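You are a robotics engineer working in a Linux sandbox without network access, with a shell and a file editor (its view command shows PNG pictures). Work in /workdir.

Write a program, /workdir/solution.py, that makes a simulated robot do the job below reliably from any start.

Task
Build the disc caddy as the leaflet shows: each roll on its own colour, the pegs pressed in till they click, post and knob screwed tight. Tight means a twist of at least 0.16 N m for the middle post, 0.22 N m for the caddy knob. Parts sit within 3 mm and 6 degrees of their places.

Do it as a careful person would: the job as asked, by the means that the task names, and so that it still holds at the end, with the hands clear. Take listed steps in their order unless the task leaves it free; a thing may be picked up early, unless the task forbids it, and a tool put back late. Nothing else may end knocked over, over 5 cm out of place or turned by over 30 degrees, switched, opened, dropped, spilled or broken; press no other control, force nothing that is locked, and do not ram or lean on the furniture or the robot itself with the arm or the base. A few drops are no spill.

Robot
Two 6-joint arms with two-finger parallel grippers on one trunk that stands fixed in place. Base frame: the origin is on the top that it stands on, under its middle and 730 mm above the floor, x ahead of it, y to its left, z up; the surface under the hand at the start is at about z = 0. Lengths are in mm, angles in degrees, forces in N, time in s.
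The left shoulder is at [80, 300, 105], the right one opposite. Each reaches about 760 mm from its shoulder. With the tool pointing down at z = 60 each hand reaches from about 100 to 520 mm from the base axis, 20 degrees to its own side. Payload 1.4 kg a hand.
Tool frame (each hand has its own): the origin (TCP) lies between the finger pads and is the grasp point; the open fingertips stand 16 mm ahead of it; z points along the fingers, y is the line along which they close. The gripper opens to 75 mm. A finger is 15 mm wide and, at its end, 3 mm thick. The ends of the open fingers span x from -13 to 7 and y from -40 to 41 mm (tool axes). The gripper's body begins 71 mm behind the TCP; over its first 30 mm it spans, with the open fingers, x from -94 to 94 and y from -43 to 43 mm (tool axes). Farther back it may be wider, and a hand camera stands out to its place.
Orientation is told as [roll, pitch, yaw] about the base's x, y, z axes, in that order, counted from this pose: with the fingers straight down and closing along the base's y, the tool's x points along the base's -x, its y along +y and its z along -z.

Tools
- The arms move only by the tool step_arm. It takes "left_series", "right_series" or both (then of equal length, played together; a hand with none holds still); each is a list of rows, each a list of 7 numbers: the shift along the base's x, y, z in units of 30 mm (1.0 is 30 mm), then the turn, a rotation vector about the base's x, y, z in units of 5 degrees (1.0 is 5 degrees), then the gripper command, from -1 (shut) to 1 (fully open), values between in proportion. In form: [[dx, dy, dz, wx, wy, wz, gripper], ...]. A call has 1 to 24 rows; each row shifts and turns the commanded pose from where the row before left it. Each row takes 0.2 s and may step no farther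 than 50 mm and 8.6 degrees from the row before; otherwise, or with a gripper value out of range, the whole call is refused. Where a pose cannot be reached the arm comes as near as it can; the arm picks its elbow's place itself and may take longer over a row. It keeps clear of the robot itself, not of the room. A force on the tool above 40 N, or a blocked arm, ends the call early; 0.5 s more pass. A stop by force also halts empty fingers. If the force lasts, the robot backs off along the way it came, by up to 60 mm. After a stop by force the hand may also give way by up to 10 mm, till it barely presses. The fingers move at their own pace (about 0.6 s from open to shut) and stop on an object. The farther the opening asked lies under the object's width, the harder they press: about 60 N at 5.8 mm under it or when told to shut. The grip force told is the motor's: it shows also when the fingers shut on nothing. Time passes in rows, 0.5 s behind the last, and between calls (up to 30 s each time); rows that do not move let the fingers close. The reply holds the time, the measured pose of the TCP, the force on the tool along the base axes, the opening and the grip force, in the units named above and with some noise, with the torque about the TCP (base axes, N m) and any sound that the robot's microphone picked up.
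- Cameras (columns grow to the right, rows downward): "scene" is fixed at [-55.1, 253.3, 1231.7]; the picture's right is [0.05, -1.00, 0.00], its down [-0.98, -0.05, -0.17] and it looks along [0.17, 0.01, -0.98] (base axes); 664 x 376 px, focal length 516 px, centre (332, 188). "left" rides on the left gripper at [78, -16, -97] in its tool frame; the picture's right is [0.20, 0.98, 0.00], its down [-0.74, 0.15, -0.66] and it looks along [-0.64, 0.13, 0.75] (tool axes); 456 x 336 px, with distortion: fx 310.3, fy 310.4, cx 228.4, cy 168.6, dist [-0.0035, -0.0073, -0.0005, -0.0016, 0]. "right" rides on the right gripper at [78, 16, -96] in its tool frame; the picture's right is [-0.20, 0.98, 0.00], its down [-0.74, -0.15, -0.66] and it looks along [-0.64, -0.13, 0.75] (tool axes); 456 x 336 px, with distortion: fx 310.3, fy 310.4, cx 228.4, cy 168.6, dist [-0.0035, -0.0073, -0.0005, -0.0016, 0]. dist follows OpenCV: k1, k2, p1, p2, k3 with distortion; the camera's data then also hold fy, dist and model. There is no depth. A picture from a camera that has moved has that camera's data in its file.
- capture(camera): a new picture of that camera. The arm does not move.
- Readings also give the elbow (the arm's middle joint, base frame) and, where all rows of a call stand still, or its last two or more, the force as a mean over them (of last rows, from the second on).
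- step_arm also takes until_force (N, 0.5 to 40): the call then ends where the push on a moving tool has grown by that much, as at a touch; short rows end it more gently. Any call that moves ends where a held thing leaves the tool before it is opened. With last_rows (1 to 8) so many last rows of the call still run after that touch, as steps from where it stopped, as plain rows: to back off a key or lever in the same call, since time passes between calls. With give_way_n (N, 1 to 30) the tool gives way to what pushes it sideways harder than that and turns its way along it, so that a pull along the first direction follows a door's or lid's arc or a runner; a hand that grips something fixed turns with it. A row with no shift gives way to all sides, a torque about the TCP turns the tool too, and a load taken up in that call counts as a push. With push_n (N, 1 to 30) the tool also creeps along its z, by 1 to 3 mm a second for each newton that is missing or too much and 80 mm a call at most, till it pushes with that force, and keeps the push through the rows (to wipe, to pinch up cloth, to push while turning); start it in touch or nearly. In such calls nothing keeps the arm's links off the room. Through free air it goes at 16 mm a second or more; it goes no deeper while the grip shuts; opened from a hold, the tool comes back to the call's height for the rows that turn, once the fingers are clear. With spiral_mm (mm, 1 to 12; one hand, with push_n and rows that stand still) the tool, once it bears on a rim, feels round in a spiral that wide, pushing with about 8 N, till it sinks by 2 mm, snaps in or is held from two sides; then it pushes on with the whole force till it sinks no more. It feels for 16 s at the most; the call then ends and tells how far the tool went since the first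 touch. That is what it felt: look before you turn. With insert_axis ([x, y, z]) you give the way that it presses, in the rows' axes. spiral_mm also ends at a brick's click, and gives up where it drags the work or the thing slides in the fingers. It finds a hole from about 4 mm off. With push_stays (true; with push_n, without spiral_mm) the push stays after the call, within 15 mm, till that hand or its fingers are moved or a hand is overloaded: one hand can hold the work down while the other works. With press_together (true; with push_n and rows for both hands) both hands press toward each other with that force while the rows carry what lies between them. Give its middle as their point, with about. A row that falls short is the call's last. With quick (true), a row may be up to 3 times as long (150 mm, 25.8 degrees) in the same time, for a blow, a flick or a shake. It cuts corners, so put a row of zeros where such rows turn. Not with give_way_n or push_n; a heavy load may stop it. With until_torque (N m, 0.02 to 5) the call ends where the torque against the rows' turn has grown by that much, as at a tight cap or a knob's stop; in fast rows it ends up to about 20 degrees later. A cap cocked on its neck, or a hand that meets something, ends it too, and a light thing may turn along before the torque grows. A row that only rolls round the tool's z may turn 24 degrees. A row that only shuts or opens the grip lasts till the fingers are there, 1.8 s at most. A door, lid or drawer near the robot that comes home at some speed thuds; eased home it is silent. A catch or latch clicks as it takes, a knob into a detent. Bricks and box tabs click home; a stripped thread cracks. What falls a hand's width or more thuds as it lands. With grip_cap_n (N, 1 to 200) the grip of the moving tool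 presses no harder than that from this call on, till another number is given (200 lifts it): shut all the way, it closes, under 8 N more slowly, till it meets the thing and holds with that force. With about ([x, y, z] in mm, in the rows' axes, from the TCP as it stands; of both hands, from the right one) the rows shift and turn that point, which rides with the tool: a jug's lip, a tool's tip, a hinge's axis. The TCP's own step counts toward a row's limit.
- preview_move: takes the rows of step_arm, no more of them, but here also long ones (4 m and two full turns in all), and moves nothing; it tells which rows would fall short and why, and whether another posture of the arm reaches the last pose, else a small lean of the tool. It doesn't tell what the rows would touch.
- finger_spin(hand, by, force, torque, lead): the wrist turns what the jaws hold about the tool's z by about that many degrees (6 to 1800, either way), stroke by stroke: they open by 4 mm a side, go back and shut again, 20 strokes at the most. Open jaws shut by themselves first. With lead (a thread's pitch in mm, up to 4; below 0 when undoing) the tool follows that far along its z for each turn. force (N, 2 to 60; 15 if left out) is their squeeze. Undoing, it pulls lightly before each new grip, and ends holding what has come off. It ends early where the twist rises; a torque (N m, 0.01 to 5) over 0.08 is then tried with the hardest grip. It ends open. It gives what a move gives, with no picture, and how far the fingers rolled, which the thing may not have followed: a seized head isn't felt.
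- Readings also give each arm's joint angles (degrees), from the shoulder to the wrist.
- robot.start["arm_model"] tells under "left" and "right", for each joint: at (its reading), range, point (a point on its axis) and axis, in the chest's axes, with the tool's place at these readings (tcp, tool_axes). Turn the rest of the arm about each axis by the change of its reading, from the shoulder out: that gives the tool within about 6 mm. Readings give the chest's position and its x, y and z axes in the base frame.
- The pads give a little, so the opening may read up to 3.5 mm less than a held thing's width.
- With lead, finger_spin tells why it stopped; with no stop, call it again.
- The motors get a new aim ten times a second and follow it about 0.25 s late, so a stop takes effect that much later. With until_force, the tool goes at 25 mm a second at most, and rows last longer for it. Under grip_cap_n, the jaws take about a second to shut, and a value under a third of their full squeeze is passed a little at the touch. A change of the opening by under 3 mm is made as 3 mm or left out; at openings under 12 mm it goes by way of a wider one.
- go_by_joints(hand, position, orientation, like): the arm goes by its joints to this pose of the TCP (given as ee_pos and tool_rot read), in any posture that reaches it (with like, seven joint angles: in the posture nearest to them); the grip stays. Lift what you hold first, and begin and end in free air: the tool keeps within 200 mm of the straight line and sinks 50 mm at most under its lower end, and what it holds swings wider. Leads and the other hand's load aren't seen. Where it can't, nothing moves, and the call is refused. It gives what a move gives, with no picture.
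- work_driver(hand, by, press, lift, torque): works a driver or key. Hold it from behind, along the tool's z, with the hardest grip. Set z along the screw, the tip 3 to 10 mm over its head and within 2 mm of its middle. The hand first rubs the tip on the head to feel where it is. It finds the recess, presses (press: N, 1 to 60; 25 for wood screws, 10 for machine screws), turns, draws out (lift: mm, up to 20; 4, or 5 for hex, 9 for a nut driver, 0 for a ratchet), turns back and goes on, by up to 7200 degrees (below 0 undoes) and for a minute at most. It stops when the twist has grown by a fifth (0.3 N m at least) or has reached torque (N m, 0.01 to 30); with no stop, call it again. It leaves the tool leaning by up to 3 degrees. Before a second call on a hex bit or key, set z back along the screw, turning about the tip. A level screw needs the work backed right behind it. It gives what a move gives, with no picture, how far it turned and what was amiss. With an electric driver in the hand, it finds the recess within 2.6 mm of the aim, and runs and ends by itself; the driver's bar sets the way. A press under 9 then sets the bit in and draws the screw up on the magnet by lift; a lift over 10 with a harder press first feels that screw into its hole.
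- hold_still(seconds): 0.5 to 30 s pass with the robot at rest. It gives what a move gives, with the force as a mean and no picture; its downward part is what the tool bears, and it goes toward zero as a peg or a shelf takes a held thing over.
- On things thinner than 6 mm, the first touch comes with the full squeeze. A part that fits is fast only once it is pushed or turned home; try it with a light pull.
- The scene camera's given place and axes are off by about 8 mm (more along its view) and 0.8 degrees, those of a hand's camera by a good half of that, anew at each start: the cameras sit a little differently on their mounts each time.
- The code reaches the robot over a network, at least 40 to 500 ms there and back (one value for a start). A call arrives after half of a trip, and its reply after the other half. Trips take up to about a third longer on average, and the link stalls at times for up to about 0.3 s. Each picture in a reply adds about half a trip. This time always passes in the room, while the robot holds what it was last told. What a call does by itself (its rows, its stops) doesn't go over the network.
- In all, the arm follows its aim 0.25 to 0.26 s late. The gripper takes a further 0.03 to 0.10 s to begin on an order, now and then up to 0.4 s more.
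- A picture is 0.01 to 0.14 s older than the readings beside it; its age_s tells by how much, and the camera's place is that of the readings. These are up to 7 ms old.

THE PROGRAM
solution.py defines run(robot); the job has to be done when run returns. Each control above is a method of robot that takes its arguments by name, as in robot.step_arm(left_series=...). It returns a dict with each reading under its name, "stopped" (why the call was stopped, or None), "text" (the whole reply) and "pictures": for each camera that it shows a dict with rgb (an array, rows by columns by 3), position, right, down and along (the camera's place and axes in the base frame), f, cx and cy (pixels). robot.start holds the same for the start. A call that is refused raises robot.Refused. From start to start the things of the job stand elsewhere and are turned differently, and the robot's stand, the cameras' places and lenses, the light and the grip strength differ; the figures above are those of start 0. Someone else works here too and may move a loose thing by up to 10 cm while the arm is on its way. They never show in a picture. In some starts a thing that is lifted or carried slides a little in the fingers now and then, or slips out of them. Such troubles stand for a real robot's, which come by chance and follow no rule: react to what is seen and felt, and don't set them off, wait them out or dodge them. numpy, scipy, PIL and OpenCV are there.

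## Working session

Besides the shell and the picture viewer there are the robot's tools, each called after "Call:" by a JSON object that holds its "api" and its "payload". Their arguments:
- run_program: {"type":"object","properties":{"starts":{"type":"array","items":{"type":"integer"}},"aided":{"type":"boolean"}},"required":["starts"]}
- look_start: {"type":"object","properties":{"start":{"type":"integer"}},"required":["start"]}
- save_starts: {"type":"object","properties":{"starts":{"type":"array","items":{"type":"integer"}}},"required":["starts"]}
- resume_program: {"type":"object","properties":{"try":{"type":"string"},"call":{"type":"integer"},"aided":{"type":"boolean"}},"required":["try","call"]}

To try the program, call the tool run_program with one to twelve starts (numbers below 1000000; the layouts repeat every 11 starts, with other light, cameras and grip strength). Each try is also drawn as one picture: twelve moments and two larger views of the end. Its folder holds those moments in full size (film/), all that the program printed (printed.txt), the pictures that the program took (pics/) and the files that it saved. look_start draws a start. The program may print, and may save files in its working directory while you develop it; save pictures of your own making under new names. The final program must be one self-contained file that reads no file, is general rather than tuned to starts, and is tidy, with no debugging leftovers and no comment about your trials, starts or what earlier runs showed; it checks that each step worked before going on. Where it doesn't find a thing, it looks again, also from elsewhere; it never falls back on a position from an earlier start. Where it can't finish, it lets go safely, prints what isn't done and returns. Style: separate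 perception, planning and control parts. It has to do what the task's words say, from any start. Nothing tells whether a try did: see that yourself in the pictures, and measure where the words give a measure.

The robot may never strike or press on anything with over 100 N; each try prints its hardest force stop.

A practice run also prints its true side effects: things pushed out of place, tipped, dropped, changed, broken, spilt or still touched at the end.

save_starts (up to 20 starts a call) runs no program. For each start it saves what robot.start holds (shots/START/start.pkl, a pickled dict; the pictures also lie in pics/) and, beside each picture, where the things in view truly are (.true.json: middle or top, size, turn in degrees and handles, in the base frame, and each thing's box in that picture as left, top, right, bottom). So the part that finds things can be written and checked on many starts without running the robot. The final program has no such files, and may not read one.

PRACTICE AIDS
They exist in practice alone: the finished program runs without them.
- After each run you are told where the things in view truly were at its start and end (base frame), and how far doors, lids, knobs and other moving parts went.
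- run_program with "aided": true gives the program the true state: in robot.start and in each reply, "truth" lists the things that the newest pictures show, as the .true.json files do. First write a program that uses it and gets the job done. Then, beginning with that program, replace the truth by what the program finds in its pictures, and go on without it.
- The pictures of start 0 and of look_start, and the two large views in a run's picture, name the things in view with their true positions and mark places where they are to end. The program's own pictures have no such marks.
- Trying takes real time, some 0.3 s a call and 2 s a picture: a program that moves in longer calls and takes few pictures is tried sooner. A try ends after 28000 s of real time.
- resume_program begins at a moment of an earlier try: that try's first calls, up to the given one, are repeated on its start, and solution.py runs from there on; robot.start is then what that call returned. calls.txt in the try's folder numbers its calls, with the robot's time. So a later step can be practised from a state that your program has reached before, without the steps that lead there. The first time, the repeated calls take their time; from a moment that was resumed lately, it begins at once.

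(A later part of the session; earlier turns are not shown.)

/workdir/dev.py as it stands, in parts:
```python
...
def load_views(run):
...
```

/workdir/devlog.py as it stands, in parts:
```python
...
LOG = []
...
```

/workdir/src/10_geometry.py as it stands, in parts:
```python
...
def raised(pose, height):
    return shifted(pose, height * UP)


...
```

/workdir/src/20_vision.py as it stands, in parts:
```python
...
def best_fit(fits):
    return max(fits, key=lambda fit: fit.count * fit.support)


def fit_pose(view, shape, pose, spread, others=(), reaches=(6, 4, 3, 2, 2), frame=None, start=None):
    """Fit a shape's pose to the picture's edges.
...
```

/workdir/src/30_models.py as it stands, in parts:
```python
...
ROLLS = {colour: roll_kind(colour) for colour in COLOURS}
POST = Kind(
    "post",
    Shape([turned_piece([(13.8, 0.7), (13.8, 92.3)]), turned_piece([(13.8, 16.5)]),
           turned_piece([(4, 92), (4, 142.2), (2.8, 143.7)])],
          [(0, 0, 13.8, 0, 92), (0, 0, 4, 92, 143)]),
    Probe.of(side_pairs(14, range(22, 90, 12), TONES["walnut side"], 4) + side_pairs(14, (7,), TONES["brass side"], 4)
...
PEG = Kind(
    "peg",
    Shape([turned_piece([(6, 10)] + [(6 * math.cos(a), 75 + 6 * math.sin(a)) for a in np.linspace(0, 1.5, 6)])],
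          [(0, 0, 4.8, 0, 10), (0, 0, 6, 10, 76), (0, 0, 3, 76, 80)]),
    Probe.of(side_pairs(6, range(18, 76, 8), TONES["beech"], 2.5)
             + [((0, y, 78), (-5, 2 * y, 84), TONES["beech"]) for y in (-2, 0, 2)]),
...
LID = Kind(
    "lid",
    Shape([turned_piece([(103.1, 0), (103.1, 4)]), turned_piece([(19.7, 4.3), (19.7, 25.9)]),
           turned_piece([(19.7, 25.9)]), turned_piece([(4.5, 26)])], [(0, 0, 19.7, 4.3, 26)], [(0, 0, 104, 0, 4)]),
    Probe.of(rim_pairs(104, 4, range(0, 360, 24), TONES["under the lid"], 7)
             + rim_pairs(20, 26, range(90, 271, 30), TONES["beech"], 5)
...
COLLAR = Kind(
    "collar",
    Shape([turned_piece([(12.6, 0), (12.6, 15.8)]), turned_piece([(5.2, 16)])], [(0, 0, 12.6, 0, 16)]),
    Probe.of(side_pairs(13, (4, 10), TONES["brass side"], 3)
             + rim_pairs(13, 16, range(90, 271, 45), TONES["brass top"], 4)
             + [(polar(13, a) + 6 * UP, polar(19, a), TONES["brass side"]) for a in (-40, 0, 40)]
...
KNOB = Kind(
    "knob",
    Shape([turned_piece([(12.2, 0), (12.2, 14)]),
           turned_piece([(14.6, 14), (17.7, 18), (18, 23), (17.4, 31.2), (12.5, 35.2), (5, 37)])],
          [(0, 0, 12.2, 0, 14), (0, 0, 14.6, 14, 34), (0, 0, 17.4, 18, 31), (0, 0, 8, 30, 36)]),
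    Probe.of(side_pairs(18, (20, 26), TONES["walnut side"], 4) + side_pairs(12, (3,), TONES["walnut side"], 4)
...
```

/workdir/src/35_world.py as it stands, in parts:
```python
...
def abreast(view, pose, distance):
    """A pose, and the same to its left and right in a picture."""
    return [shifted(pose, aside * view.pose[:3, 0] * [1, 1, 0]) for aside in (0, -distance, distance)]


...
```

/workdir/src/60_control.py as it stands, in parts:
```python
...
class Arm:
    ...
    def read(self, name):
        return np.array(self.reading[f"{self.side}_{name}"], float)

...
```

View /workdir/tmp/a.png

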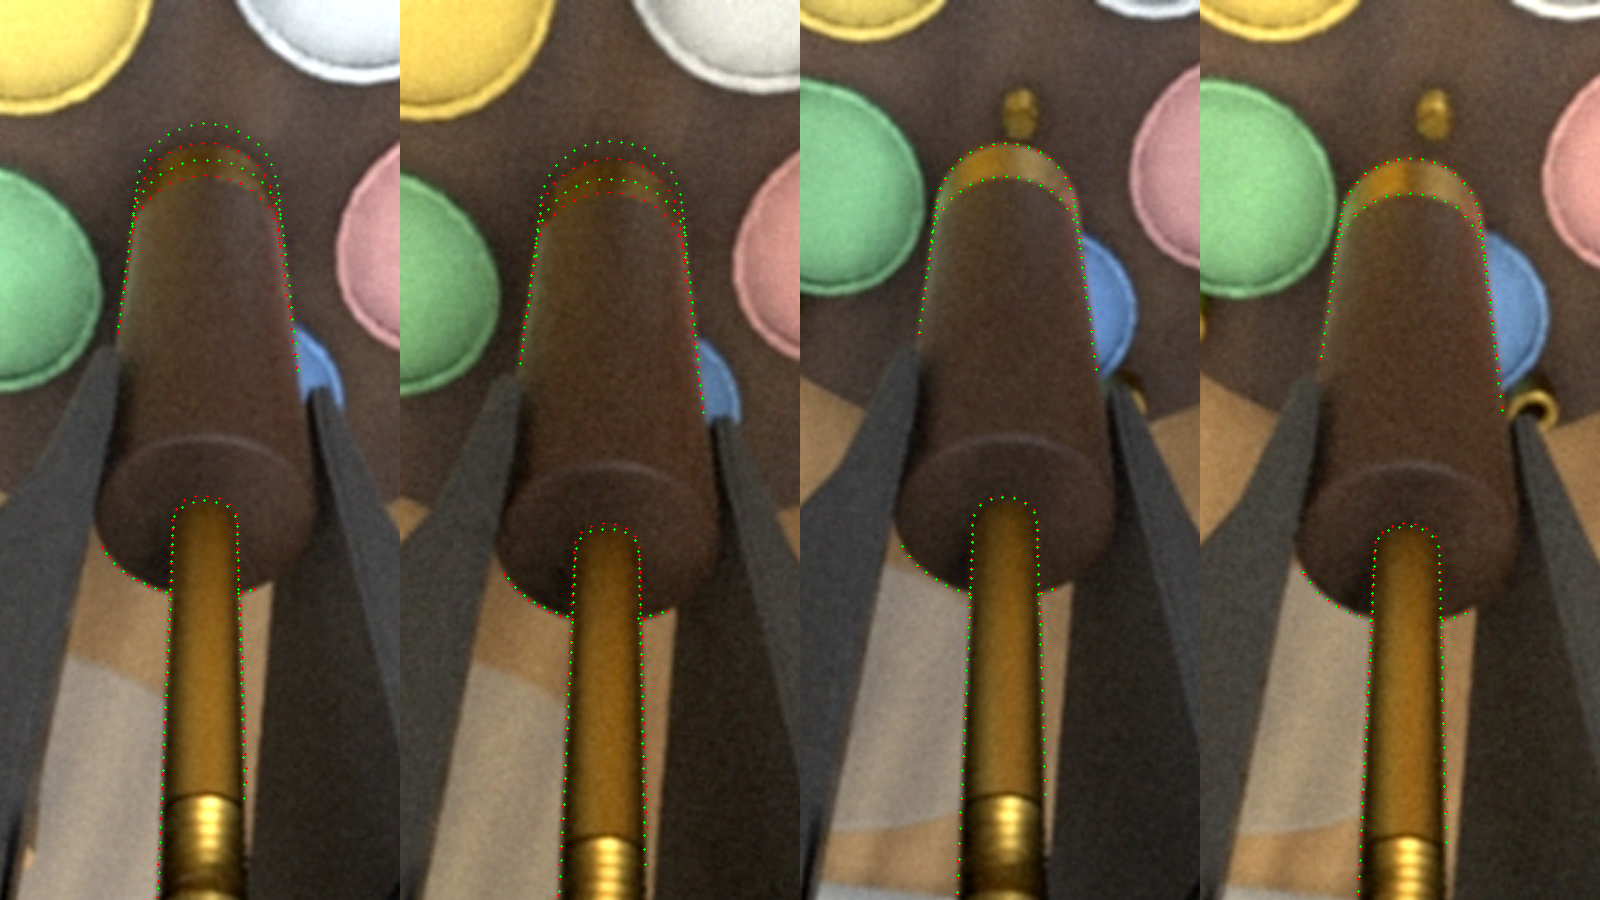

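```bash
cd /workdir && cat > t91.py <<'EOF'
exec(open('dev.py').read())
import re
SH={k.name:k.shape for k in [POST,PEG,LID,COLLAR,KNOB,*ROLLS.values()]}
runs=sorted(glob.glob('runs/04[4-8]_*')+glob.glob('runs/059_*')+glob.glob('runs/06[0-2]_*'))
pat=re.compile(r'\[(\d+) p(\d+) t\d+\] locate (.*?) \[(.*?)\] ([\d.]+) (\d+) ([\d.]+)')
tot=0
for r in runs:
    L=open(r+'/notes.txt').read().split('\n')
    low=[]
    for i,l in enumerate(L):
        m=pat.match(l)
        if m:
            tot+=1
            if 0.2<float(m[5])<0.7: low.append((int(m[2]),m[3],float(m[5]),int(m[6]),float(m[7]),'TROUBLE' in L[i+1]))
    if not low: continue
    try: start,LOG,V=load_views(r[5:])
    except Exception as e: print(r,e); continue
    for k,name,s,c,sc,tr in low:
        f=[e for e in LOG if e['kind']=='fit' and e['pic']==k and e['name']==name]
        if not f or k not in V: continue
        p=f[0]['prior']; v=V[k]; out=[]
        for starts,re_,sp in (([p],(8,5,3,2,2),1.2),([p],(18,12,8,5,3,2,2),1.2),([p],(18,12,8,5,3,2,2),2.5),([raised(p,z) for z in (-4,4,8)],(8,5,3,2,2),1.2),(abreast(v,p,5),(18,12,8,5,3,2,2),2.5)):
            g=best_fit(fit_pose(v,SH[name],p,[6,6,sp,.3,.3,.01],(),re_,start=s_) for s_ in starts)
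            out.append('%.2f z%+.0f'%(g.support,g.pose[2,3]))
        print(r[5:],k,name,s,c,sc,'T' if tr else '-','|',*out,sep='  ')
print(tot)
EOF
timeout 560 python3 t91.py
```

```text
044_start42  63  green roll  0.57  191  0.22  -  |  0.57 z+1  0.61 z+5  0.61 z+5  0.61 z+5  0.62 z+5
044_start42  64  green roll  0.56  183  0.21  -  |  0.49 z+1  0.63 z+5  0.64 z+5  0.61 z+5  0.65 z+5
044_start42  65  green roll  0.58  196  0.26  -  |  0.58 z+0  0.54 z+4  0.54 z+4  0.51 z+2  0.55 z+4
044_start43  50  green roll  0.26  80  0.03  T  |  0.25 z+0  0.23 z+0  0.25 z+2  0.21 z-0  0.25 z+2
044_start46  43  yellow roll  0.29  97  0.06  T  |  0.30 z+0  0.28 z-1  0.22 z-5  0.27 z-1  0.27 z+3
044_start47  30  blue roll  0.23  67  0.06  T  |  0.16 z-1  0.15 z-1  0.15 z-5  0.22 z+2  0.30 z+2
046_start64  72  green roll  0.65  159  0.4  -  |  0.46 z+24  0.46 z+24  0.46 z+24  0.46 z+24  0.46 z+24
048_start75  65  green roll  0.49  163  0.26  T  |  0.49 z-0  0.87 z+4  0.90 z+4  0.87 z+4  0.90 z+4
048_start75  71  green roll  0.54  179  0.26  -  |  0.46 z+1  0.87 z+4  0.87 z+4  0.86 z+4  0.88 z+4
048_start81  31  pink roll  0.27  84  0.06  T  |  0.27 z+0  0.26 z+0  0.24 z+1  0.27 z+0  0.32 z-1
059_start86  63  green roll  0.5  171  0.27  -  |  0.50 z+0  0.81 z+4  0.82 z+4  0.80 z+4  0.82 z+4
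059_start86  64  green roll  0.38  131  0.23  T  |  0.39 z-1  0.82 z+4  0.82 z+4  0.84 z+4  0.84 z+4
059_start86  70  green roll  0.69  236  0.26  -  |  0.48 z+1  0.84 z+4  0.88 z+4  0.83 z+4  0.88 z+4
059_start87  44  yellow roll  0.28  89  0.16  T  |  0.27 z+0  0.18 z-1  0.23 z-5  0.28 z+0  0.23 z-2
059_start91  126  knob  0.68  81  0.49  -  |  0.68 z+5  0.68 z+5  0.68 z+6  0.68 z+5  0.68 z+6
060_start101  49  white roll  0.21  56  0.0  T  |  0.21 z-0  0.23 z-0  0.23 z-1  0.21 z-0  0.23 z-1
060_start106  118  collar  0.21  18  0.03  T  |  0.17 z+0  0.17 z+0  0.17 z+0  0.19 z+0  0.20 z+0
060_start97  65  green roll  0.52  173  0.31  -  |  0.52 z+1  0.77 z+5  0.83 z+5  0.87 z+5  0.83 z+5
060_start97  66  green roll  0.55  168  0.24  -  |  0.47 z-1  0.75 z+5  0.71 z+5  0.80 z+5  0.75 z+6
060_start97  67  green roll  0.64  202  0.3  -  |  0.42 z-1  0.60 z+5  0.60 z+5  0.55 z+6  0.61 z+5
060_start98  49  green roll  0.42  129  0.06  T  |  0.32 z+0  0.30 z+3  0.39 z+10  0.40 z+2  0.40 z+5
061_start110  48  white roll  0.32  103  0.02  T  |  0.31 z-1  0.34 z-1  0.33 z-4  0.33 z-1  0.34 z+0
061_start112  125  knob  0.66  80  0.56  -  |  0.66 z+1  0.62 z+1  0.69 z+1  0.68 z+1  0.69 z+1
061_start115  20  post  0.32  31  0.0  T  |  0.32 z-0  0.91 z+0  0.96 z+1  0.30 z+1  0.96 z+1
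061_start115  25  post  0.27  25  0.0  T  |  0.32 z+0  0.88 z+0  0.88 z+1  0.27 z-0  0.88 z+1
061_start115  30  post  0.25  24  0.0  T  |  0.25 z+0  0.92 z+0  0.92 z+1  0.23 z+1  0.93 z+1
061_start96  150  knob  0.68  69  0.61  -  |  0.68 z-2  0.68 z-2  0.70 z-2  0.68 z-2  0.70 z-2
062_start119  75  green roll  0.55  194  0.26  -  |  0.56 z+1  0.61 z+4  0.61 z+4  0.64 z+4  0.61 z+4
062_start119  76  green roll  0.52  177  0.23  -  |  0.52 z-1  0.62 z+4  0.63 z+4  0.61 z+4  0.63 z+4
062_start123  128  knob  0.22  23  0.07  T  |  0.07 z+0  0.15 z+1  0.15 z+4  0.16 z+1  0.23 z+2
062_start129  128  collar  0.32  13  0.01  T  |  0.20 z+0  0.37 z+0  0.41 z+1  0.32 z+0  0.41 z+1
2953
```

```bash
cd /workdir && ls && wc -l src/* && cat src/20_vision*
```

```text
__pycache__
bak
bk.sh
dev.py
devba.py
devlog.py
devpeaks.txt
e1.py
e2.py
e3.py
e4.py
e5.py
ed.py
explib.py
f_drop.py
f_look.py
f_pegs.py
f_rod.py
f_stop.py
fake.py
final.sh
m1.py
m2.py
m3.py
m4.py
mk.sh
mont.py
nt.sh
old
p_self.py
pics
pk.sh
runs
shots
show.py
sm.sh
solution.py
src
start0
synth.py
t10.py
t11.py
t12.py
t13.py
t14.py
t15.py
t16.py
t17.py
t18.py
t19.py
t20.py
t21.py
t22.py
t23.py
t24.py
t25.py
t26.py
t27.py
t28.py
t29.py
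t30.py
t31.py
t32.py
t33.py
t34.py
t35.py
t36.py
t37.py
t38.py
t4.py
t40.py
t41.py
t42.py
t43.py
t44.py
t45.py
t46.py
t47.py
t48.py
t49.py
t5.py
t50.py
t51.py
t52.py
t53.py
t54.py
t55.py
t56.py
t57.py
t58.py
t6.py
t60.py
t61.py
t62.py
t63.py
t64.py
t65.py
t66.py
t67.py
t68.py
t69.py
t7.py
t70.py
t71.py
t72.py
t73.py
t74.py
t75.py
t76.py
t77.py
t8.py
t80.py
t81.py
t82.py
t83.py
t84.py
t85.py
t86.py
t87.py
t88.py
t89.py
t9.py
t90.py
t91.py
tmp
x1.py
x2.py
x3.py
    16 src/00_head.py
   239 src/10_geometry.py
   260 src/20_vision.py
    75 src/25_search.py
   181 src/30_models.py
    80 src/33_room.py
   358 src/35_world.py
   371 src/50_planning.py
   192 src/60_control.py
   392 src/70_skills.py
   195 src/80_job.py
  2359 total
# ======================================================================================
# Perception: pictures, and fitting the outlines of known shapes to them
# ======================================================================================

FAINT_EDGE = 4.0
EDGE_BIAS = 0.25
NEAREST = 75.0


def sample(image, pixels):
    """Bilinear look-up of an image at an array of (column, row) pairs."""
    flat = np.asarray(pixels, np.float32).reshape(-1, 2)
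    count = len(flat)
    grid = np.pad(flat, ((0, -count % 512 + 512 * (count == 0)), (0, 0))).reshape(-1, 512, 2)
    values = cv2.remap(image, grid, None, cv2.INTER_LINEAR, borderMode=cv2.BORDER_REPLICATE)
    return values.reshape(-1, *image.shape[2:])[:count].reshape(np.shape(pixels)[:-1] + image.shape[2:])


def told_camera_pose(picture):
    u, _, vt = np.linalg.svd(np.array([picture["right"], picture["down"], picture["along"]]).T)
    return pose_of(picture["position"], u @ vt)


class View:
    """A picture with its camera's lens and pose, and a mask of the pixels that the hand hides."""

    def __init__(self, picture, pose=None):
        self.rgb = np.asarray(picture["rgb"], np.float32)
        self.pose = told_camera_pose(picture) if pose is None else pose
        self.focal = np.array([picture["f"], picture.get("fy", picture["f"])], float)
        self.centre = np.array([picture["cx"], picture["cy"]], float)
        self.distortion = np.asarray(picture.get("dist", np.zeros(5)), float)
        self.hidden = np.zeros(self.rgb.shape[:2], np.uint8)
        self.angles, self.cast = None, np.zeros(3)

    @property
    def eye(self):
        return self.pose[:3, 3]

    def without(self, things):
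        """The same picture, with some things masked."""
        view = copy.copy(self)
        view.hidden = self.hidden.copy()
        view.hide(carry(thing.pose, piece.points) for thing in things for piece in thing.shape.pieces)
        return view

    def seen_from(self, pose):
        """The same picture, with another pose of its camera and nothing masked."""
        view = copy.copy(self)
        view.pose, view.hidden = pose, np.zeros_like(self.hidden)
        return view

    def tone_image(self):
        logs = np.log(cv2.GaussianBlur(self.rgb, (0, 0), 0.8) + 6)
        return logs @ np.array([[1 / 3, 1, 0.5], [1 / 3, -1, 0.5], [1 / 3, 0, -1]], np.float32)

    def tones(self, pixels):
        """Log brightness, red over green, and yellow over blue, without the camera's cast."""
        return sample(self.tone_image, pixels) - self.cast

    def hide(self, solids):
        """Mask convex sets of points, such as the pieces of the hand."""
        mask = np.zeros_like(self.hidden)
        for points in solids:
            pixels = self.project(points[self.local(points)[:, 2] > 5])
            if len(pixels) >= 3:
                cv2.fillConvexPoly(mask, cv2.convexHull(np.round(pixels).astype(np.int32)), 1)
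        self.hidden |= cv2.dilate(mask, np.ones((7, 7), np.uint8))

    def local(self, points):
        return (points - self.eye) @ self.pose[:3, :3]

    def project(self, points):
        local = self.local(points)
        depth = np.maximum(local[..., 2], 1.0)
        x, y = np.clip(local[..., 0] / depth, -20, 20), np.clip(local[..., 1] / depth, -20, 20)
        k1, k2, p1, p2, k3 = self.distortion
        r2 = np.minimum(x * x + y * y, 1.5)
        k = 1 + r2 * (k1 + r2 * (k2 + r2 * k3))
        bent = np.stack([x * k + 2 * p1 * x * y + p2 * (r2 + 2 * x * x),
                         y * k + 2 * p2 * x * y + p1 * (r2 + 2 * y * y)], -1)
        return bent * self.focal + self.centre

    def shows(self, pixels, border=3):
        """Which pixels lie in the picture and are not hidden by the hand."""
        rows, columns = self.hidden.shape
        u, v = pixels[..., 0], pixels[..., 1]
        inside = (u >= border) & (u < columns - border) & (v >= border) & (v < rows - border)
        free = self.hidden[np.clip(v, 0, rows - 1).astype(int), np.clip(u, 0, columns - 1).astype(int)] == 0
        return inside & free

    def pixel_rates(self, points, normals):
        """By how many pixels each point moves along its normal for a millimetre along each axis."""
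        local = self.local(points)
        scaled = normals * self.focal / local[:, 2:]
        along = -(scaled * local[:, :2]).sum(1) / local[:, 2]
        return np.c_[scaled, along] @ self.pose[:3, :3].T


def outline(view, shape, pose, others=(), spacing=3.0):
    """The visible points of a shape's outlines: place, pixel, outward normal, expected contrast."""
    found = []
    for piece in shape.pieces:
        world = carry(pose, piece.points)
        ahead = view.local(world)[:, 2] > 8
        if ahead.sum() < 3:
            continue
        own, pixels = piece.points[ahead], view.project(world[ahead])
        ring = cv2.convexHull(pixels.astype(np.float32), returnPoints=False).ravel()
        ring = np.r_[ring, ring[0]]
        edges = np.diff(pixels[ring], axis=0)
        run = np.r_[0, np.cumsum(np.linalg.norm(edges, axis=1) + 1e-9)]
        count = int(np.clip(run[-1] / spacing, 8, 400))
        stops = (np.arange(count) + 0.5) * run[-1] / count
        k = np.searchsorted(run, stops) - 1
        share = ((stops - run[k]) / (run[k + 1] - run[k]))[:, None]
        points = own[ring[k]] * (1 - share) + own[ring[k + 1]] * share
        keep = (points[:, 2] >= piece.span[0]) & (points[:, 2] <= piece.span[1])
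        normals = unit(edges[k][:, ::-1] * [1, -1])
        found.append(np.c_[points, normals, np.tile(piece.contrast, (count, 1))][keep])
    table = np.vstack(found) if found else np.zeros((0, 8))
    points = carry(pose, table[:, :3])
    pixels = view.project(points)
    keep = view.shows(pixels) & (view.local(points)[:, 2] > NEAREST)
    keep[keep] = ~shape.blocks(pose, points[keep], view.eye, -0.4)
    for other in others:
        keep[keep] = ~other.shape.blocks(other.pose, points[keep], view.eye, 1.5)
    return Outline(points[keep], pixels[keep], table[keep, 3:5], table[keep, 5:8])


@dataclass
class Outline:
    points: np.ndarray
    pixels: np.ndarray
    normals: np.ndarray
    contrast: np.ndarray


def edge_strength(steps, contrast):
    """The size of colour steps along the expected contrast, or in any colour where none is expected."""
    contrast = contrast.reshape(len(contrast), *[1] * (steps.ndim - 2), 3)
    return np.where(contrast.any(-1), (steps * contrast).sum(-1), np.linalg.norm(steps, axis=-1))


def nearest_edges(view, line, reach):
    """For each outline point, the distance in pixels to the picture's edge, and that edge's strength."""
    offsets = np.arange(-reach - 1.5, reach + 1.51, 0.5)
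    across = line.pixels[:, None] + line.normals[:, None] * offsets[:, None]
    along = (line.normals[:, ::-1] * [1, -1])[:, None]
    profile = sum(sample(view.rgb, across + k * along) for k in (-1.5, -0.5, 0.5, 1.5)) / 4
    steps = (profile[:, 4:] - profile[:, :-4] + profile[:, 3:-1] - profile[:, 1:-3]) / 2
    strength, offsets = edge_strength(steps, line.contrast), offsets[2:-2]
    before, middle, after = strength[:, :-2], strength[:, 1:-1], strength[:, 2:]
    peaks = np.where((middle >= before) & (middle >= after) & (middle > 0), middle, 0)
    best = np.argmax(peaks * np.exp(-0.7 * (offsets[1:-1] / reach) ** 2), axis=1)
    pick = np.arange(len(best)), best
    bend = np.minimum(before[pick] - 2 * middle[pick] + after[pick], -1e-6)
    return offsets[1:-1][best] + 0.25 * (before[pick] - after[pick]) / bend, peaks[pick]


@dataclass
class Fit:
    """A fitted pose, and the share and the number of outline points that agree with the picture."""
    pose: np.ndarray
    support: float
    count: int

    def beats(self, rival):
        """Whether this fit is better than another by more than shading and chance edges can account for."""
        return self.support > rival.support + 0.2 and (self.count > rival.count + 15 or rival.support < 0.45)


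def best_fit(fits):
    return max(fits, key=lambda fit: fit.count * fit.support)


def fit_pose(view, shape, pose, spread, others=(), reaches=(6, 4, 3, 2, 2), frame=None, start=None):
    """Fit a shape's pose to the picture's edges.

    spread is the doubt about pose, along and about the axes of frame (or the vertical through its origin)."""
    frame = pose_of(pose[:3, 3]) if frame is None else frame
    basis = np.kron(np.eye(2), frame[:3, :3].T)
    basis[:3, 3:] = frame[:3, :3].T @ np.radians(np.cross(np.eye(3), frame[:3, 3] - pose[:3, 3])).T
    prior = np.diag(np.r_[np.zeros(6), EDGE_BIAS ** -2])
    prior[:6, :6] = basis.T @ np.diag(np.asarray(spread, float) ** -2.0) @ basis
    fit = Fit(pose if start is None else start, 0.0, 0)
    for reach in reaches:
        line = outline(view, shape, fit.pose, others)
        if len(line.points) < 8:
            return Fit(pose, 0.0, 0)
        gap, strength = nearest_edges(view, line, reach)
        rates = view.pixel_rates(line.points, line.normals)
        rates = np.c_[rates, np.radians(np.cross(line.points - fit.pose[:3, 3], rates)), np.ones(len(gap))]
        trust = np.clip((strength - FAINT_EDGE / 2) / (3 * FAINT_EDGE), 0, 1)
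        drift, step = np.r_[difference(fit.pose, pose), 0], np.zeros(7)
        for tolerance in (reach / 2, reach / 3, reach / 4, reach / 4):
            weight = trust / (1 + ((gap - rates @ step) / tolerance) ** 2)
            weighted = rates.T * weight
            step = np.linalg.solve(weighted @ rates + prior, weighted @ gap - prior @ drift)
        agrees = (abs(gap - rates @ step) < 1.0) & (strength > FAINT_EDGE)
        fit = Fit(nudged(fit.pose, step[:6]), float(agrees.mean()), int(agrees.sum()))
    return fit


@dataclass
class Piece:
    """A convex set of points whose outline shows as an edge, between the heights of span."""
    points: np.ndarray
    contrast: tuple = (0.0, 0.0, 0.0)
    span: tuple = (-np.inf, np.inf)


def turned_piece(profile, centre=(0, 0), **keywords):
    """A body of revolution from (radius, height) pairs."""
    count = int(12 * math.sqrt(max(radius for radius, _ in profile)))
    angles = np.arange(count) * 2 * np.pi / count
    rings = [np.c_[centre[0] + r * np.cos(angles), centre[1] + r * np.sin(angles), np.full(count, z)]
             for r, z in profile]
    return Piece(np.vstack(rings), **keywords)


@dataclass
class Shape:
    """Outline pieces, and cylinders (x, y, radius, bottom, top) for the solid: opaque ones and open or clear ones."""
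    pieces: list
    cylinders: list = field(default_factory=list)
    see_through: list = field(default_factory=list)

    @property
    def bulk(self):
        return np.array(self.cylinders + self.see_through, float)

    def joined(self, members):
        """This shape with others that are fixed to it, given as (shape, place of its foot)."""
        pieces, cylinders = list(self.pieces), list(self.cylinders)
        for shape, place in members:
            x, y, z = place
            pieces += [Piece(piece.points + place, piece.contrast, np.add(piece.span, z)) for piece in shape.pieces]
            cylinders += [np.add(cylinder, (x, y, 0, z, z)) for cylinder in shape.cylinders]
        return Shape(pieces, cylinders, self.see_through)

    def blocks(self, pose, points, eye, grow):
        """Which points this shape hides from the eye."""
        back = inverse(pose)
        start = carry(back, points)
        ray = carry(back, eye) - start
        rise = np.where(abs(ray[:, 2]) < 1e-6, 1e-6, ray[:, 2])
        flat = np.maximum((ray[:, :2] ** 2).sum(1), 1e-9)
        hidden = np.zeros(len(points), bool)
        for x, y, radius, bottom, top in self.cylinders:
            ends = (np.array([[bottom + 0.3], [top + min(grow, 0.5)]]) - start[:, 2]) / rise
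            first, last = np.maximum(ends.min(0), 0), np.minimum(ends.max(0), 1)
            offset = start[:, :2] - [x, y]
            nearest = np.clip(-(offset * ray[:, :2]).sum(1) / flat, first, last)
            distance = np.linalg.norm(offset + nearest[:, None] * ray[:, :2], axis=1)
            hidden |= (last > first) & (distance < radius + grow)
        return hidden
```

```bash
cd /workdir && cat src/35_world*
```

```text
# ======================================================================================
# Perception: what stands where
# ======================================================================================

GLIMPSED, FOUND, SURE = 0.18, 0.3, 0.45


@dataclass(eq=False)
class Thing:
    shape: Shape
    pose: np.ndarray = None

    @property
    def position(self):
        return self.pose[:3, 3]

    @property
    def cylinders(self):
        """Upright cylinders (x, y, radius, top) round the thing."""
        lean = length(self.pose[:2, 2])
        slices = np.array([(x, y, z, radius) for x, y, radius, bottom, top in self.shape.bulk
                           for z in np.linspace(top, bottom, round(lean * (top - bottom) / 8) + 1)])
        centres = carry(self.pose, slices[:, :3])
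        return np.c_[centres[:, :2], slices[:, 3], centres[:, 2] + lean * slices[:, 3]]


@dataclass(eq=False)
class Part(Thing):
    """A part of the kit, with its place on the base. A peg also has its place in the rack."""
    kind: Kind = None
    seat: np.ndarray = None
    hole: np.ndarray = None
    threaded: bool = False
    mounted: bool = False
    last_seen: np.ndarray = None

    @staticmethod
    def of(kind, seat, hole=None):
        return Part(kind.shape, None, kind, np.array(seat, float), hole)

    @property
    def lying(self):
        return is_lying(self.pose)


def standing(spot, yaw=0.0):
    return pose_of((spot[0], spot[1], 0), rot_z(yaw))


def is_lying(pose):
    return pose[2, 2] < 0.7


def levelled(pose):
    return standing(pose[:3, 3], heading(pose[:3, 0]))


def spots_round(point, reach, step=2.5):
    return table_spots(point[:2] - reach, point[:2] + reach + 1, step)


def abreast(view, pose, distance):
    """A pose, and the same to its left and right in a picture."""
    return [shifted(pose, aside * view.pose[:3, 0] * [1, 1, 0]) for aside in (0, -distance, distance)]


def find_mount(view, mount, opening):
    """Where the camera sits on the hand, from the fingers' outline in its picture."""
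    shape, view = finger_shape(opening), view.seen_from(mount)
    starts = [pose_of(mount[:3, :2] @ shift) for shift in itertools.product((0, -7, 7), repeat=2)]
    fit = best_fit(fit_pose(view, shape, np.eye(4), [6, 6, 6, 0.02, 0.02, 0.02], reaches=(16, 12, 8, 5, 3, 2, 2),
                            start=start) for start in starts)
    return shifted(mount, -fit.pose[:3, 3])


def search_base(views, filled=(), spots=None):
    """The likeliest level pose of the base, and its score."""
    spots = table_spots(TABLE_LOW, TABLE_HIGH, 5) if spots is None else spots
    centres = spots[np.argsort(-sifted_scores(views, BASE_EDGE, spots))[:250]]
    fronts = [polar(1, angle) for angle in range(0, 360, 6)]
    centres, fronts = np.repeat(centres, len(fronts), 0), np.tile(fronts, (len(centres), 1))
    scores = probe_scores(views, base_probe(filled), centres, fronts=fronts)
    return standing(centres[scores.argmax()], heading(fronts[scores.argmax()])), float(scores.max())


def search_rack(views, filled, free):
    """The likeliest pose of the rack, given which of its holes have pegs in them, and its score."""
    spots = table_spots(TABLE_LOW, TABLE_HIGH, 2.5)
    rows, columns = (len(np.unique(spots[:, k])) for k in (0, 1))
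    maps, best = [], (None, 0.0)
    for probe in (HOLE_PROBE, PEG.probe):
        scores = sifted_scores(views, probe, spots + RACK_HOLES[0][2] * UP) * free(spots)
        maps.append(np.pad(cv2.dilate(scores.reshape(rows, -1).astype(np.float32), np.ones((2, 2))), 40))
    for yaw in range(0, 360, 2):
        corners = np.round(np.array(RACK_HOLES) @ rot_z(yaw).T / 2.5).astype(int) + 40
        total = np.mean([maps[full][i:i + rows, j:j + columns] for full, (i, j, _) in zip(filled, corners)], 0)
        if total.max() > best[1]:
            best = standing(spots[total.argmax()] - 1.25, yaw), float(total.max())
    return best


class World:
    """The kit as last seen. A part that is in the hand, or has not been found, has no pose."""

    def __init__(self, overview):
        self.room = Room(overview)
        self.base, self.rack = Thing(BASE_SHAPE), Thing(RACK_SHAPE)
        self.post = Part.of(POST, BASE_TOP * UP)
        self.rolls = {colour: Part.of(ROLLS[colour], POCKETS[colour] + BASE_TOP * UP) for colour in COLOURS}
        self.pegs = [Part.of(PEG, socket + (SOCKET_TOP - 10.5) * UP, hole) for socket, hole in zip(SOCKETS, RACK_HOLES)]
        self.lid, self.collar, self.knob = Part.of(LID, 114 * UP), Part.of(COLLAR, 140 * UP), Part.of(KNOB, 156 * UP)
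        self.footprints, self.setbacks, self.base_in_doubt = [], [], False

    @property
    def parts(self):
        return [*self.rolls.values(), self.post, self.lid, self.collar, self.knob, *self.pegs]

    @property
    def steps(self):
        """The parts of each step, in the leaflet's order."""
        return [[self.post], list(self.rolls.values()), self.pegs, [self.lid], [self.collar], [self.knob]]

    @property
    def filled(self):
        return [colour for colour, roll in self.rolls.items() if roll.mounted]

    @property
    def caddy_shape(self):
        return BASE_SHAPE.joined((part.shape, part.seat) for part in self.parts if part.mounted)

    def things(self, *but):
        return [thing for thing in (self.base, self.rack, *self.parts) if thing.pose is not None and thing not in but]

    def cylinders(self, *but):
        return np.vstack([np.zeros((0, 4))] + [thing.cylinders for thing in self.things(*but)])

    def ground(self, spots, margin, *but):
        """The height of the known things and of the robot within margin of each spot of the table."""
        heights = np.zeros(len(spots))
        for cylinder in np.vstack([self.cylinders(*but), ROBOT_CYLINDERS]):
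            heights = np.maximum(heights, cylinder[3] * (spans(spots, cylinder) < cylinder[2] + margin))
        return heights

    def free(self, spots, *but):
        """Which spots of the table are not taken by a known thing or by the robot."""
        return self.ground(spots, 4, *but) == 0

    def kit_area(self, step, margin=0.0):
        """Spots of the table that lie between places where things of the kit have stood, or within margin of those."""
        hull = cv2.convexHull(np.array(self.footprints, np.float32))
        spots = table_spots(TABLE_LOW, TABLE_HIGH, step)
        return spots[[cv2.pointPolygonTest(hull, spot[:2].tolist(), True) >= -margin for spot in spots]]

    def set_base(self, pose):
        self.base.pose = levelled(pose)
        for part in self.parts:
            if part.mounted:
                part.pose = self.base.pose @ pose_of(part.seat)

    def set_mounted(self, part):
        part.mounted, part.pose = True, self.base.pose @ pose_of(part.seat)

    def take_up(self, part):
        part.pose = part.hole = None

    def lose(self, part):
        """Forget where a part is, and with a peg in the rack also the rack and its other pegs."""
        lost = [part] if part.hole is None else [peg for peg in self.pegs if peg.hole is not None]
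        for thing in lost:
            thing.last_seen, thing.pose = (part if part.hole is None else self.rack).position, None
        if part.hole is not None:
            self.rack.pose = None

    def set_rack(self, pose):
        self.rack.pose = levelled(pose)
        for peg in self.pegs:
            if peg.hole is not None:
                peg.pose = self.rack.pose @ pose_of(peg.hole)

    def search(self, views, part, least, spots=None):
        """Search the table for a loose part that stands upright. Gives whether it was found."""
        spots = table_spots(TABLE_LOW, TABLE_HIGH, 2.5) if spots is None else spots
        spots = spots[self.free(spots, part)]
        scores = sifted_scores(views, part.kind.probe, spots)
        note("search", part.kind.name, [(*spots[k].round().tolist(), round(float(scores[k]), 2)) for k in peaks(scores, spots, 30, 2)])  # DEV
        if len(spots) == 0 or scores.max() < least:
            return False
        part.pose = standing(spots[scores.argmax()])
        return True

    def search_fallen(self, views, part):
        """Search for a part that lies on its side or stands on something. Gives whether it was found.

        If it was not, the likeliest place is kept for a closer look."""
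        kind, spots, guesses = part.kind, self.kit_area(max(part.kind.radius / 4, 3), 80), []
        spots += np.outer(self.ground(spots, 0), UP)
        for axis in [UP] + [polar(1, angle) for angle in np.arange(0, 360, 600 / kind.height)]:
            feet = spots + kind.resting(axis)[:3, 3]
            scores = sifted_scores(views, kind.probe if axis is UP else kind.probe.lit(), feet, axis)
            guesses.append((scores.max(), shifted(kind.resting(axis), spots[scores.argmax()])))
        guesses.sort(key=lambda guess: -guess[0])
        trials = [[self.fit_fallen(view, part, pose, 8) for view in views] for _, pose in guesses[:10]]
        for (score, pose), fits in zip(guesses, trials): note("fallen", round(score, 2), pose[:3, 3], pose[:3, 2], [(round(f.support, 2), f.count) for f in fits if f.count > 30])  # DEV
        evidence = [sum(fit.count for fit in fits if fit.support > 0.8) for fits in trials]
        pose = best_fit(trials[np.argmax(evidence)]).pose
        if max(evidence) < 90:
            part.last_seen = pose[:3, 3]
            return False
        part.pose = pose if is_lying(pose) else pose_of(pose[:3, 3])
        return True

    def fit_fallen(self, view, part, pose, reach):
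        middle = pose_of(carry(pose, part.kind.height / 3 * UP))
        return fit_pose(view, part.shape, pose, [reach, reach, 3, 4, 4, 6], self.things(part),
                        (10, 8, 5, 3, 2, 2), middle)

    def search_pegs(self, views):
        """Search the table for the rack with the pegs that are still in it."""
        pegs = [peg for peg in self.pegs if peg.hole is not None]
        pose, score = search_rack(views, [peg in pegs for peg in self.pegs],
                                  lambda spots: self.free(spots, self.rack, *pegs))
        note("rack", pose[:3, 3], heading(pose[:3, 0]), score)  # DEV
        if score > 0.8 * FOUND:
            self.set_rack(pose)
        return score > 0.8 * FOUND

    def search_again(self, views, part, least, near=None):
        if part.hole is not None:
            return self.search_pegs(views)
        views = [view.without(self.things(part, self.lid)) for view in views]
        return self.search(views, part, least, None if near is None else spots_round(near, 160))

    def search_base_again(self, views):
        """Search for the base round where it was. Gives whether it was found."""
        pose, _ = search_base(views, self.filled, spots_round(self.base.position, 130, 5))
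        fit = best_fit(fit_pose(view, self.caddy_shape, pose, [10, 10, 1.5, 0.4, 0.4, 5], (), (14, 10, 6, 4, 3, 2, 2),
                                start=start) for view in views for start in (pose, self.base.pose))
        note("base again", difference(fit.pose, self.base.pose), fit.support, fit.count)  # DEV
        if fit.support > 0.5:
            self.set_base(fit.pose)
            self.base_in_doubt = False
        return fit.support > 0.5

    def sight_base(self, view):
        """The base's pose in the axes of a camera whose own pose is only roughly known, or None."""
        pose, score = search_base([view], self.filled)
        fit = fit_pose(view, self.caddy_shape, pose, [30, 30, 30, 6, 6, 6], reaches=(20, 14, 10, 6, 4, 3, 2, 2))
        return inverse(view.pose) @ fit.pose if score > 0.2 and fit.support > 0.6 else None

    def take_in(self, views):
        """Search a survey for all that has not been found yet. A glimpse will do, as a closer look follows."""
        for part in self.parts:
            if part.pose is None and part.hole is None:
                self.search(views, part, GLIMPSED)
        if self.rack.pose is None:
            self.search_pegs(views)
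        self.room.refine_walls(views)
        self.room.add_leaflets(views, self.cylinders())
        note("walls", self.room.left, self.room.right)  # DEV
        self.footprints += [thing.position[:2] for thing in self.things()]

    def locate(self, view, part, reach=10.0):
        """Measure a loose part within reach of where it was. Gives its pose as this picture has it, or None."""
        if part.hole is not None:
            return self.locate_in_rack(view, part)
        if part.lying:
            return self.locate_lying(view, part, reach)
        spots, height = spots_round(part.position, reach), part.position[2]
        scores = probe_scores([view], part.kind.probe, spots + height * UP)
        starts = [raised(standing(spots[scores.argmax()]), height), *abreast(view, part.pose, 5)]
        fit = best_fit(fit_pose(view, part.shape, part.pose, [reach, reach, 1.2, 0.3, 0.3, 0.01], self.things(part),
                                (8, 5, 3, 2, 2), start=start) for start in starts)
        note("locate", part.kind.name, fit.pose[:3, 3] - part.position, round(fit.support, 2), fit.count, round(scores.max(), 2))  # DEV
        if fit.support + scores.max() < 0.75 or fit.count < 12:
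            return None
        part.pose = raised(standing(fit.pose[:3, 3]), height)
        return fit.pose

    def locate_lying(self, view, part, reach):
        aside = 0.7 * reach * np.cross(part.pose[:3, 2], UP)
        fit = best_fit(self.fit_fallen(view, part, shifted(part.pose, k * aside), reach) for k in (0, -1, 1))
        note("lying", part.kind.name, difference(fit.pose, part.pose), round(fit.support, 2), fit.count)  # DEV
        if fit.support < 0.55:
            return None
        part.pose = fit.pose
        return fit.pose

    def locate_in_rack(self, view, part):
        """Measure the rack with its pegs and its empty holes, and then one peg."""
        pegs = [peg for peg in self.pegs if peg.hole is not None]
        shape = RACK_SHAPE.joined(zip((PEG.shape if peg in pegs else HOLE_SHAPE for peg in self.pegs), RACK_HOLES))
        fit = best_fit(fit_pose(view, shape, self.rack.pose, [8, 8, 1.5, 0.4, 0.4, 4], self.things(self.rack, *pegs),
                                (10, 7, 5, 3, 2, 2), start=start) for start in abreast(view, self.rack.pose, 10))
        note("rack", difference(fit.pose, self.rack.pose), round(fit.support, 2), fit.count)  # DEV
        if fit.support < 0.55:
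            return None
        self.set_rack(fit.pose)
        expected = fit.pose @ pose_of(part.hole)
        fit = fit_pose(view, part.shape, expected, [0.6, 0.6, 0.2, 0.3, 0.3, 0.01], self.things(part), (4, 3, 2, 2))
        note("in rack", difference(fit.pose, expected), round(fit.support, 2), fit.count)  # DEV
        return fit.pose if fit.support > 0.45 else expected

    def locate_base(self, view, load=None):
        """Measure the base with what is on it. Gives its pose as this picture has it, or None."""
        mounted = [part for part in self.parts if part.mounted]
        others = self.things(self.base, *mounted) + ([] if load is None else [load])
        fit = fit_pose(view, self.caddy_shape, self.base.pose, [4, 4, 1.5, 0.4, 0.4, 3], others, (14, 8, 5, 3, 2, 2))
        note("base", difference(fit.pose, self.base.pose), round(fit.support, 2), fit.count)  # DEV
        if fit.support < 0.4 or fit.count < 40:
            return None
        self.set_base(fit.pose)
        return fit.pose

    def locate_seated(self, view, part, gap):
        """Measure a part that is about gap above its seat. Gives its pose and its offset from the seat, or None."""
        expected = self.base.pose @ pose_of(part.seat + gap * UP)
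        part.pose = None
        base = self.locate_base(view, Thing(part.shape, expected))
        if base is None:
            part.pose = expected
            return None
        seat = base @ pose_of(part.seat)
        fit = best_fit(fit_pose(view, part.shape, raised(seat, gap), [0.8, 0.8, 5, 1, 1, 0.01], self.things(),
                                start=raised(seat, gap + rise)) for rise in (-3, 0, 3, 6))
        offset = difference(inverse(seat) @ fit.pose, np.eye(4))
        note("seated", part.kind.name, offset, round(fit.support, 2), fit.count)  # DEV
        part.pose = self.base.pose @ pose_of(part.seat + offset[:3])
        return (fit.pose, offset) if fit.support > 0.55 else None

    def locate_held(self, view, tool, part, held):
        """Measure a part's pose in the tool's axes, or None. It can slide and tip between the pads."""
        pose, pads = tool @ held, tool @ pose_of(PAD)
        fit = fit_pose(view, part.shape, pose, [1.0, 0.3, 2.0, 0.3, 0.5, 0.1], self.things(), (8, 5, 3, 2, 2), pads)
        starts = [raised(swung(pose, pads[:3, 3], turn(tip * tool[:3, 1])), -slide)
                  for slide in (0, 4, 8, 13) for tip in (0, -8, 8)]
        slid = best_fit(fit_pose(view, part.shape, pose, [4, 0.3, 8, 0.3, 5, 0.1], self.things(), (8, 5, 3, 2, 2),
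                                 pads, start) for start in starts)
        note("held", part.kind.name, *(x for f in (fit, slid) for x in (difference(inverse(tool) @ f.pose, held), round(f.support, 2), f.count)))  # DEV
        if slid.beats(fit):
            fit = slid
        return inverse(tool) @ fit.pose if fit.support > 0.45 else None

    def search_held(self, view, tool, part, held):
        """The likeliest pose in the tool's axes of a part that may have slid or swung far between the pads."""
        pads = tool @ pose_of(PAD)
        still = fit_pose(view, part.shape, tool @ held, [1, 0.3, 2, 0.3, 0.5, 0.1], self.things(), frame=pads)
        if still.support > 0.75:
            return held
        aside, along = np.cross(held[1, :3], UP), np.arange(-12, part.kind.height - part.kind.grip_height, 6)
        starts = [swung(tool @ held @ pose_of(across * aside - slide * UP), pads[:3, 3], turn(tip * tool[:3, 1]))
                  for across in (0, -9, 9) for slide in along
                  for tip in (0, -10, 10, -22, 22, -35, 35, -50, 50, -70, 70, -90, 90)]
        fit = max((fit_pose(view, part.shape, start, [4, 0.3, 4, 0.3, 5, 0.1], self.things(), (8, 5, 3, 2, 2), pads)
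                   for start in starts), key=lambda fit: fit.count * fit.support ** 2)
        note("held search", part.kind.name, difference(inverse(tool) @ fit.pose, held), round(fit.support, 2), fit.count)  # DEV
        return inverse(tool) @ fit.pose if fit.support > 0.6 and fit.beats(still) else held
```

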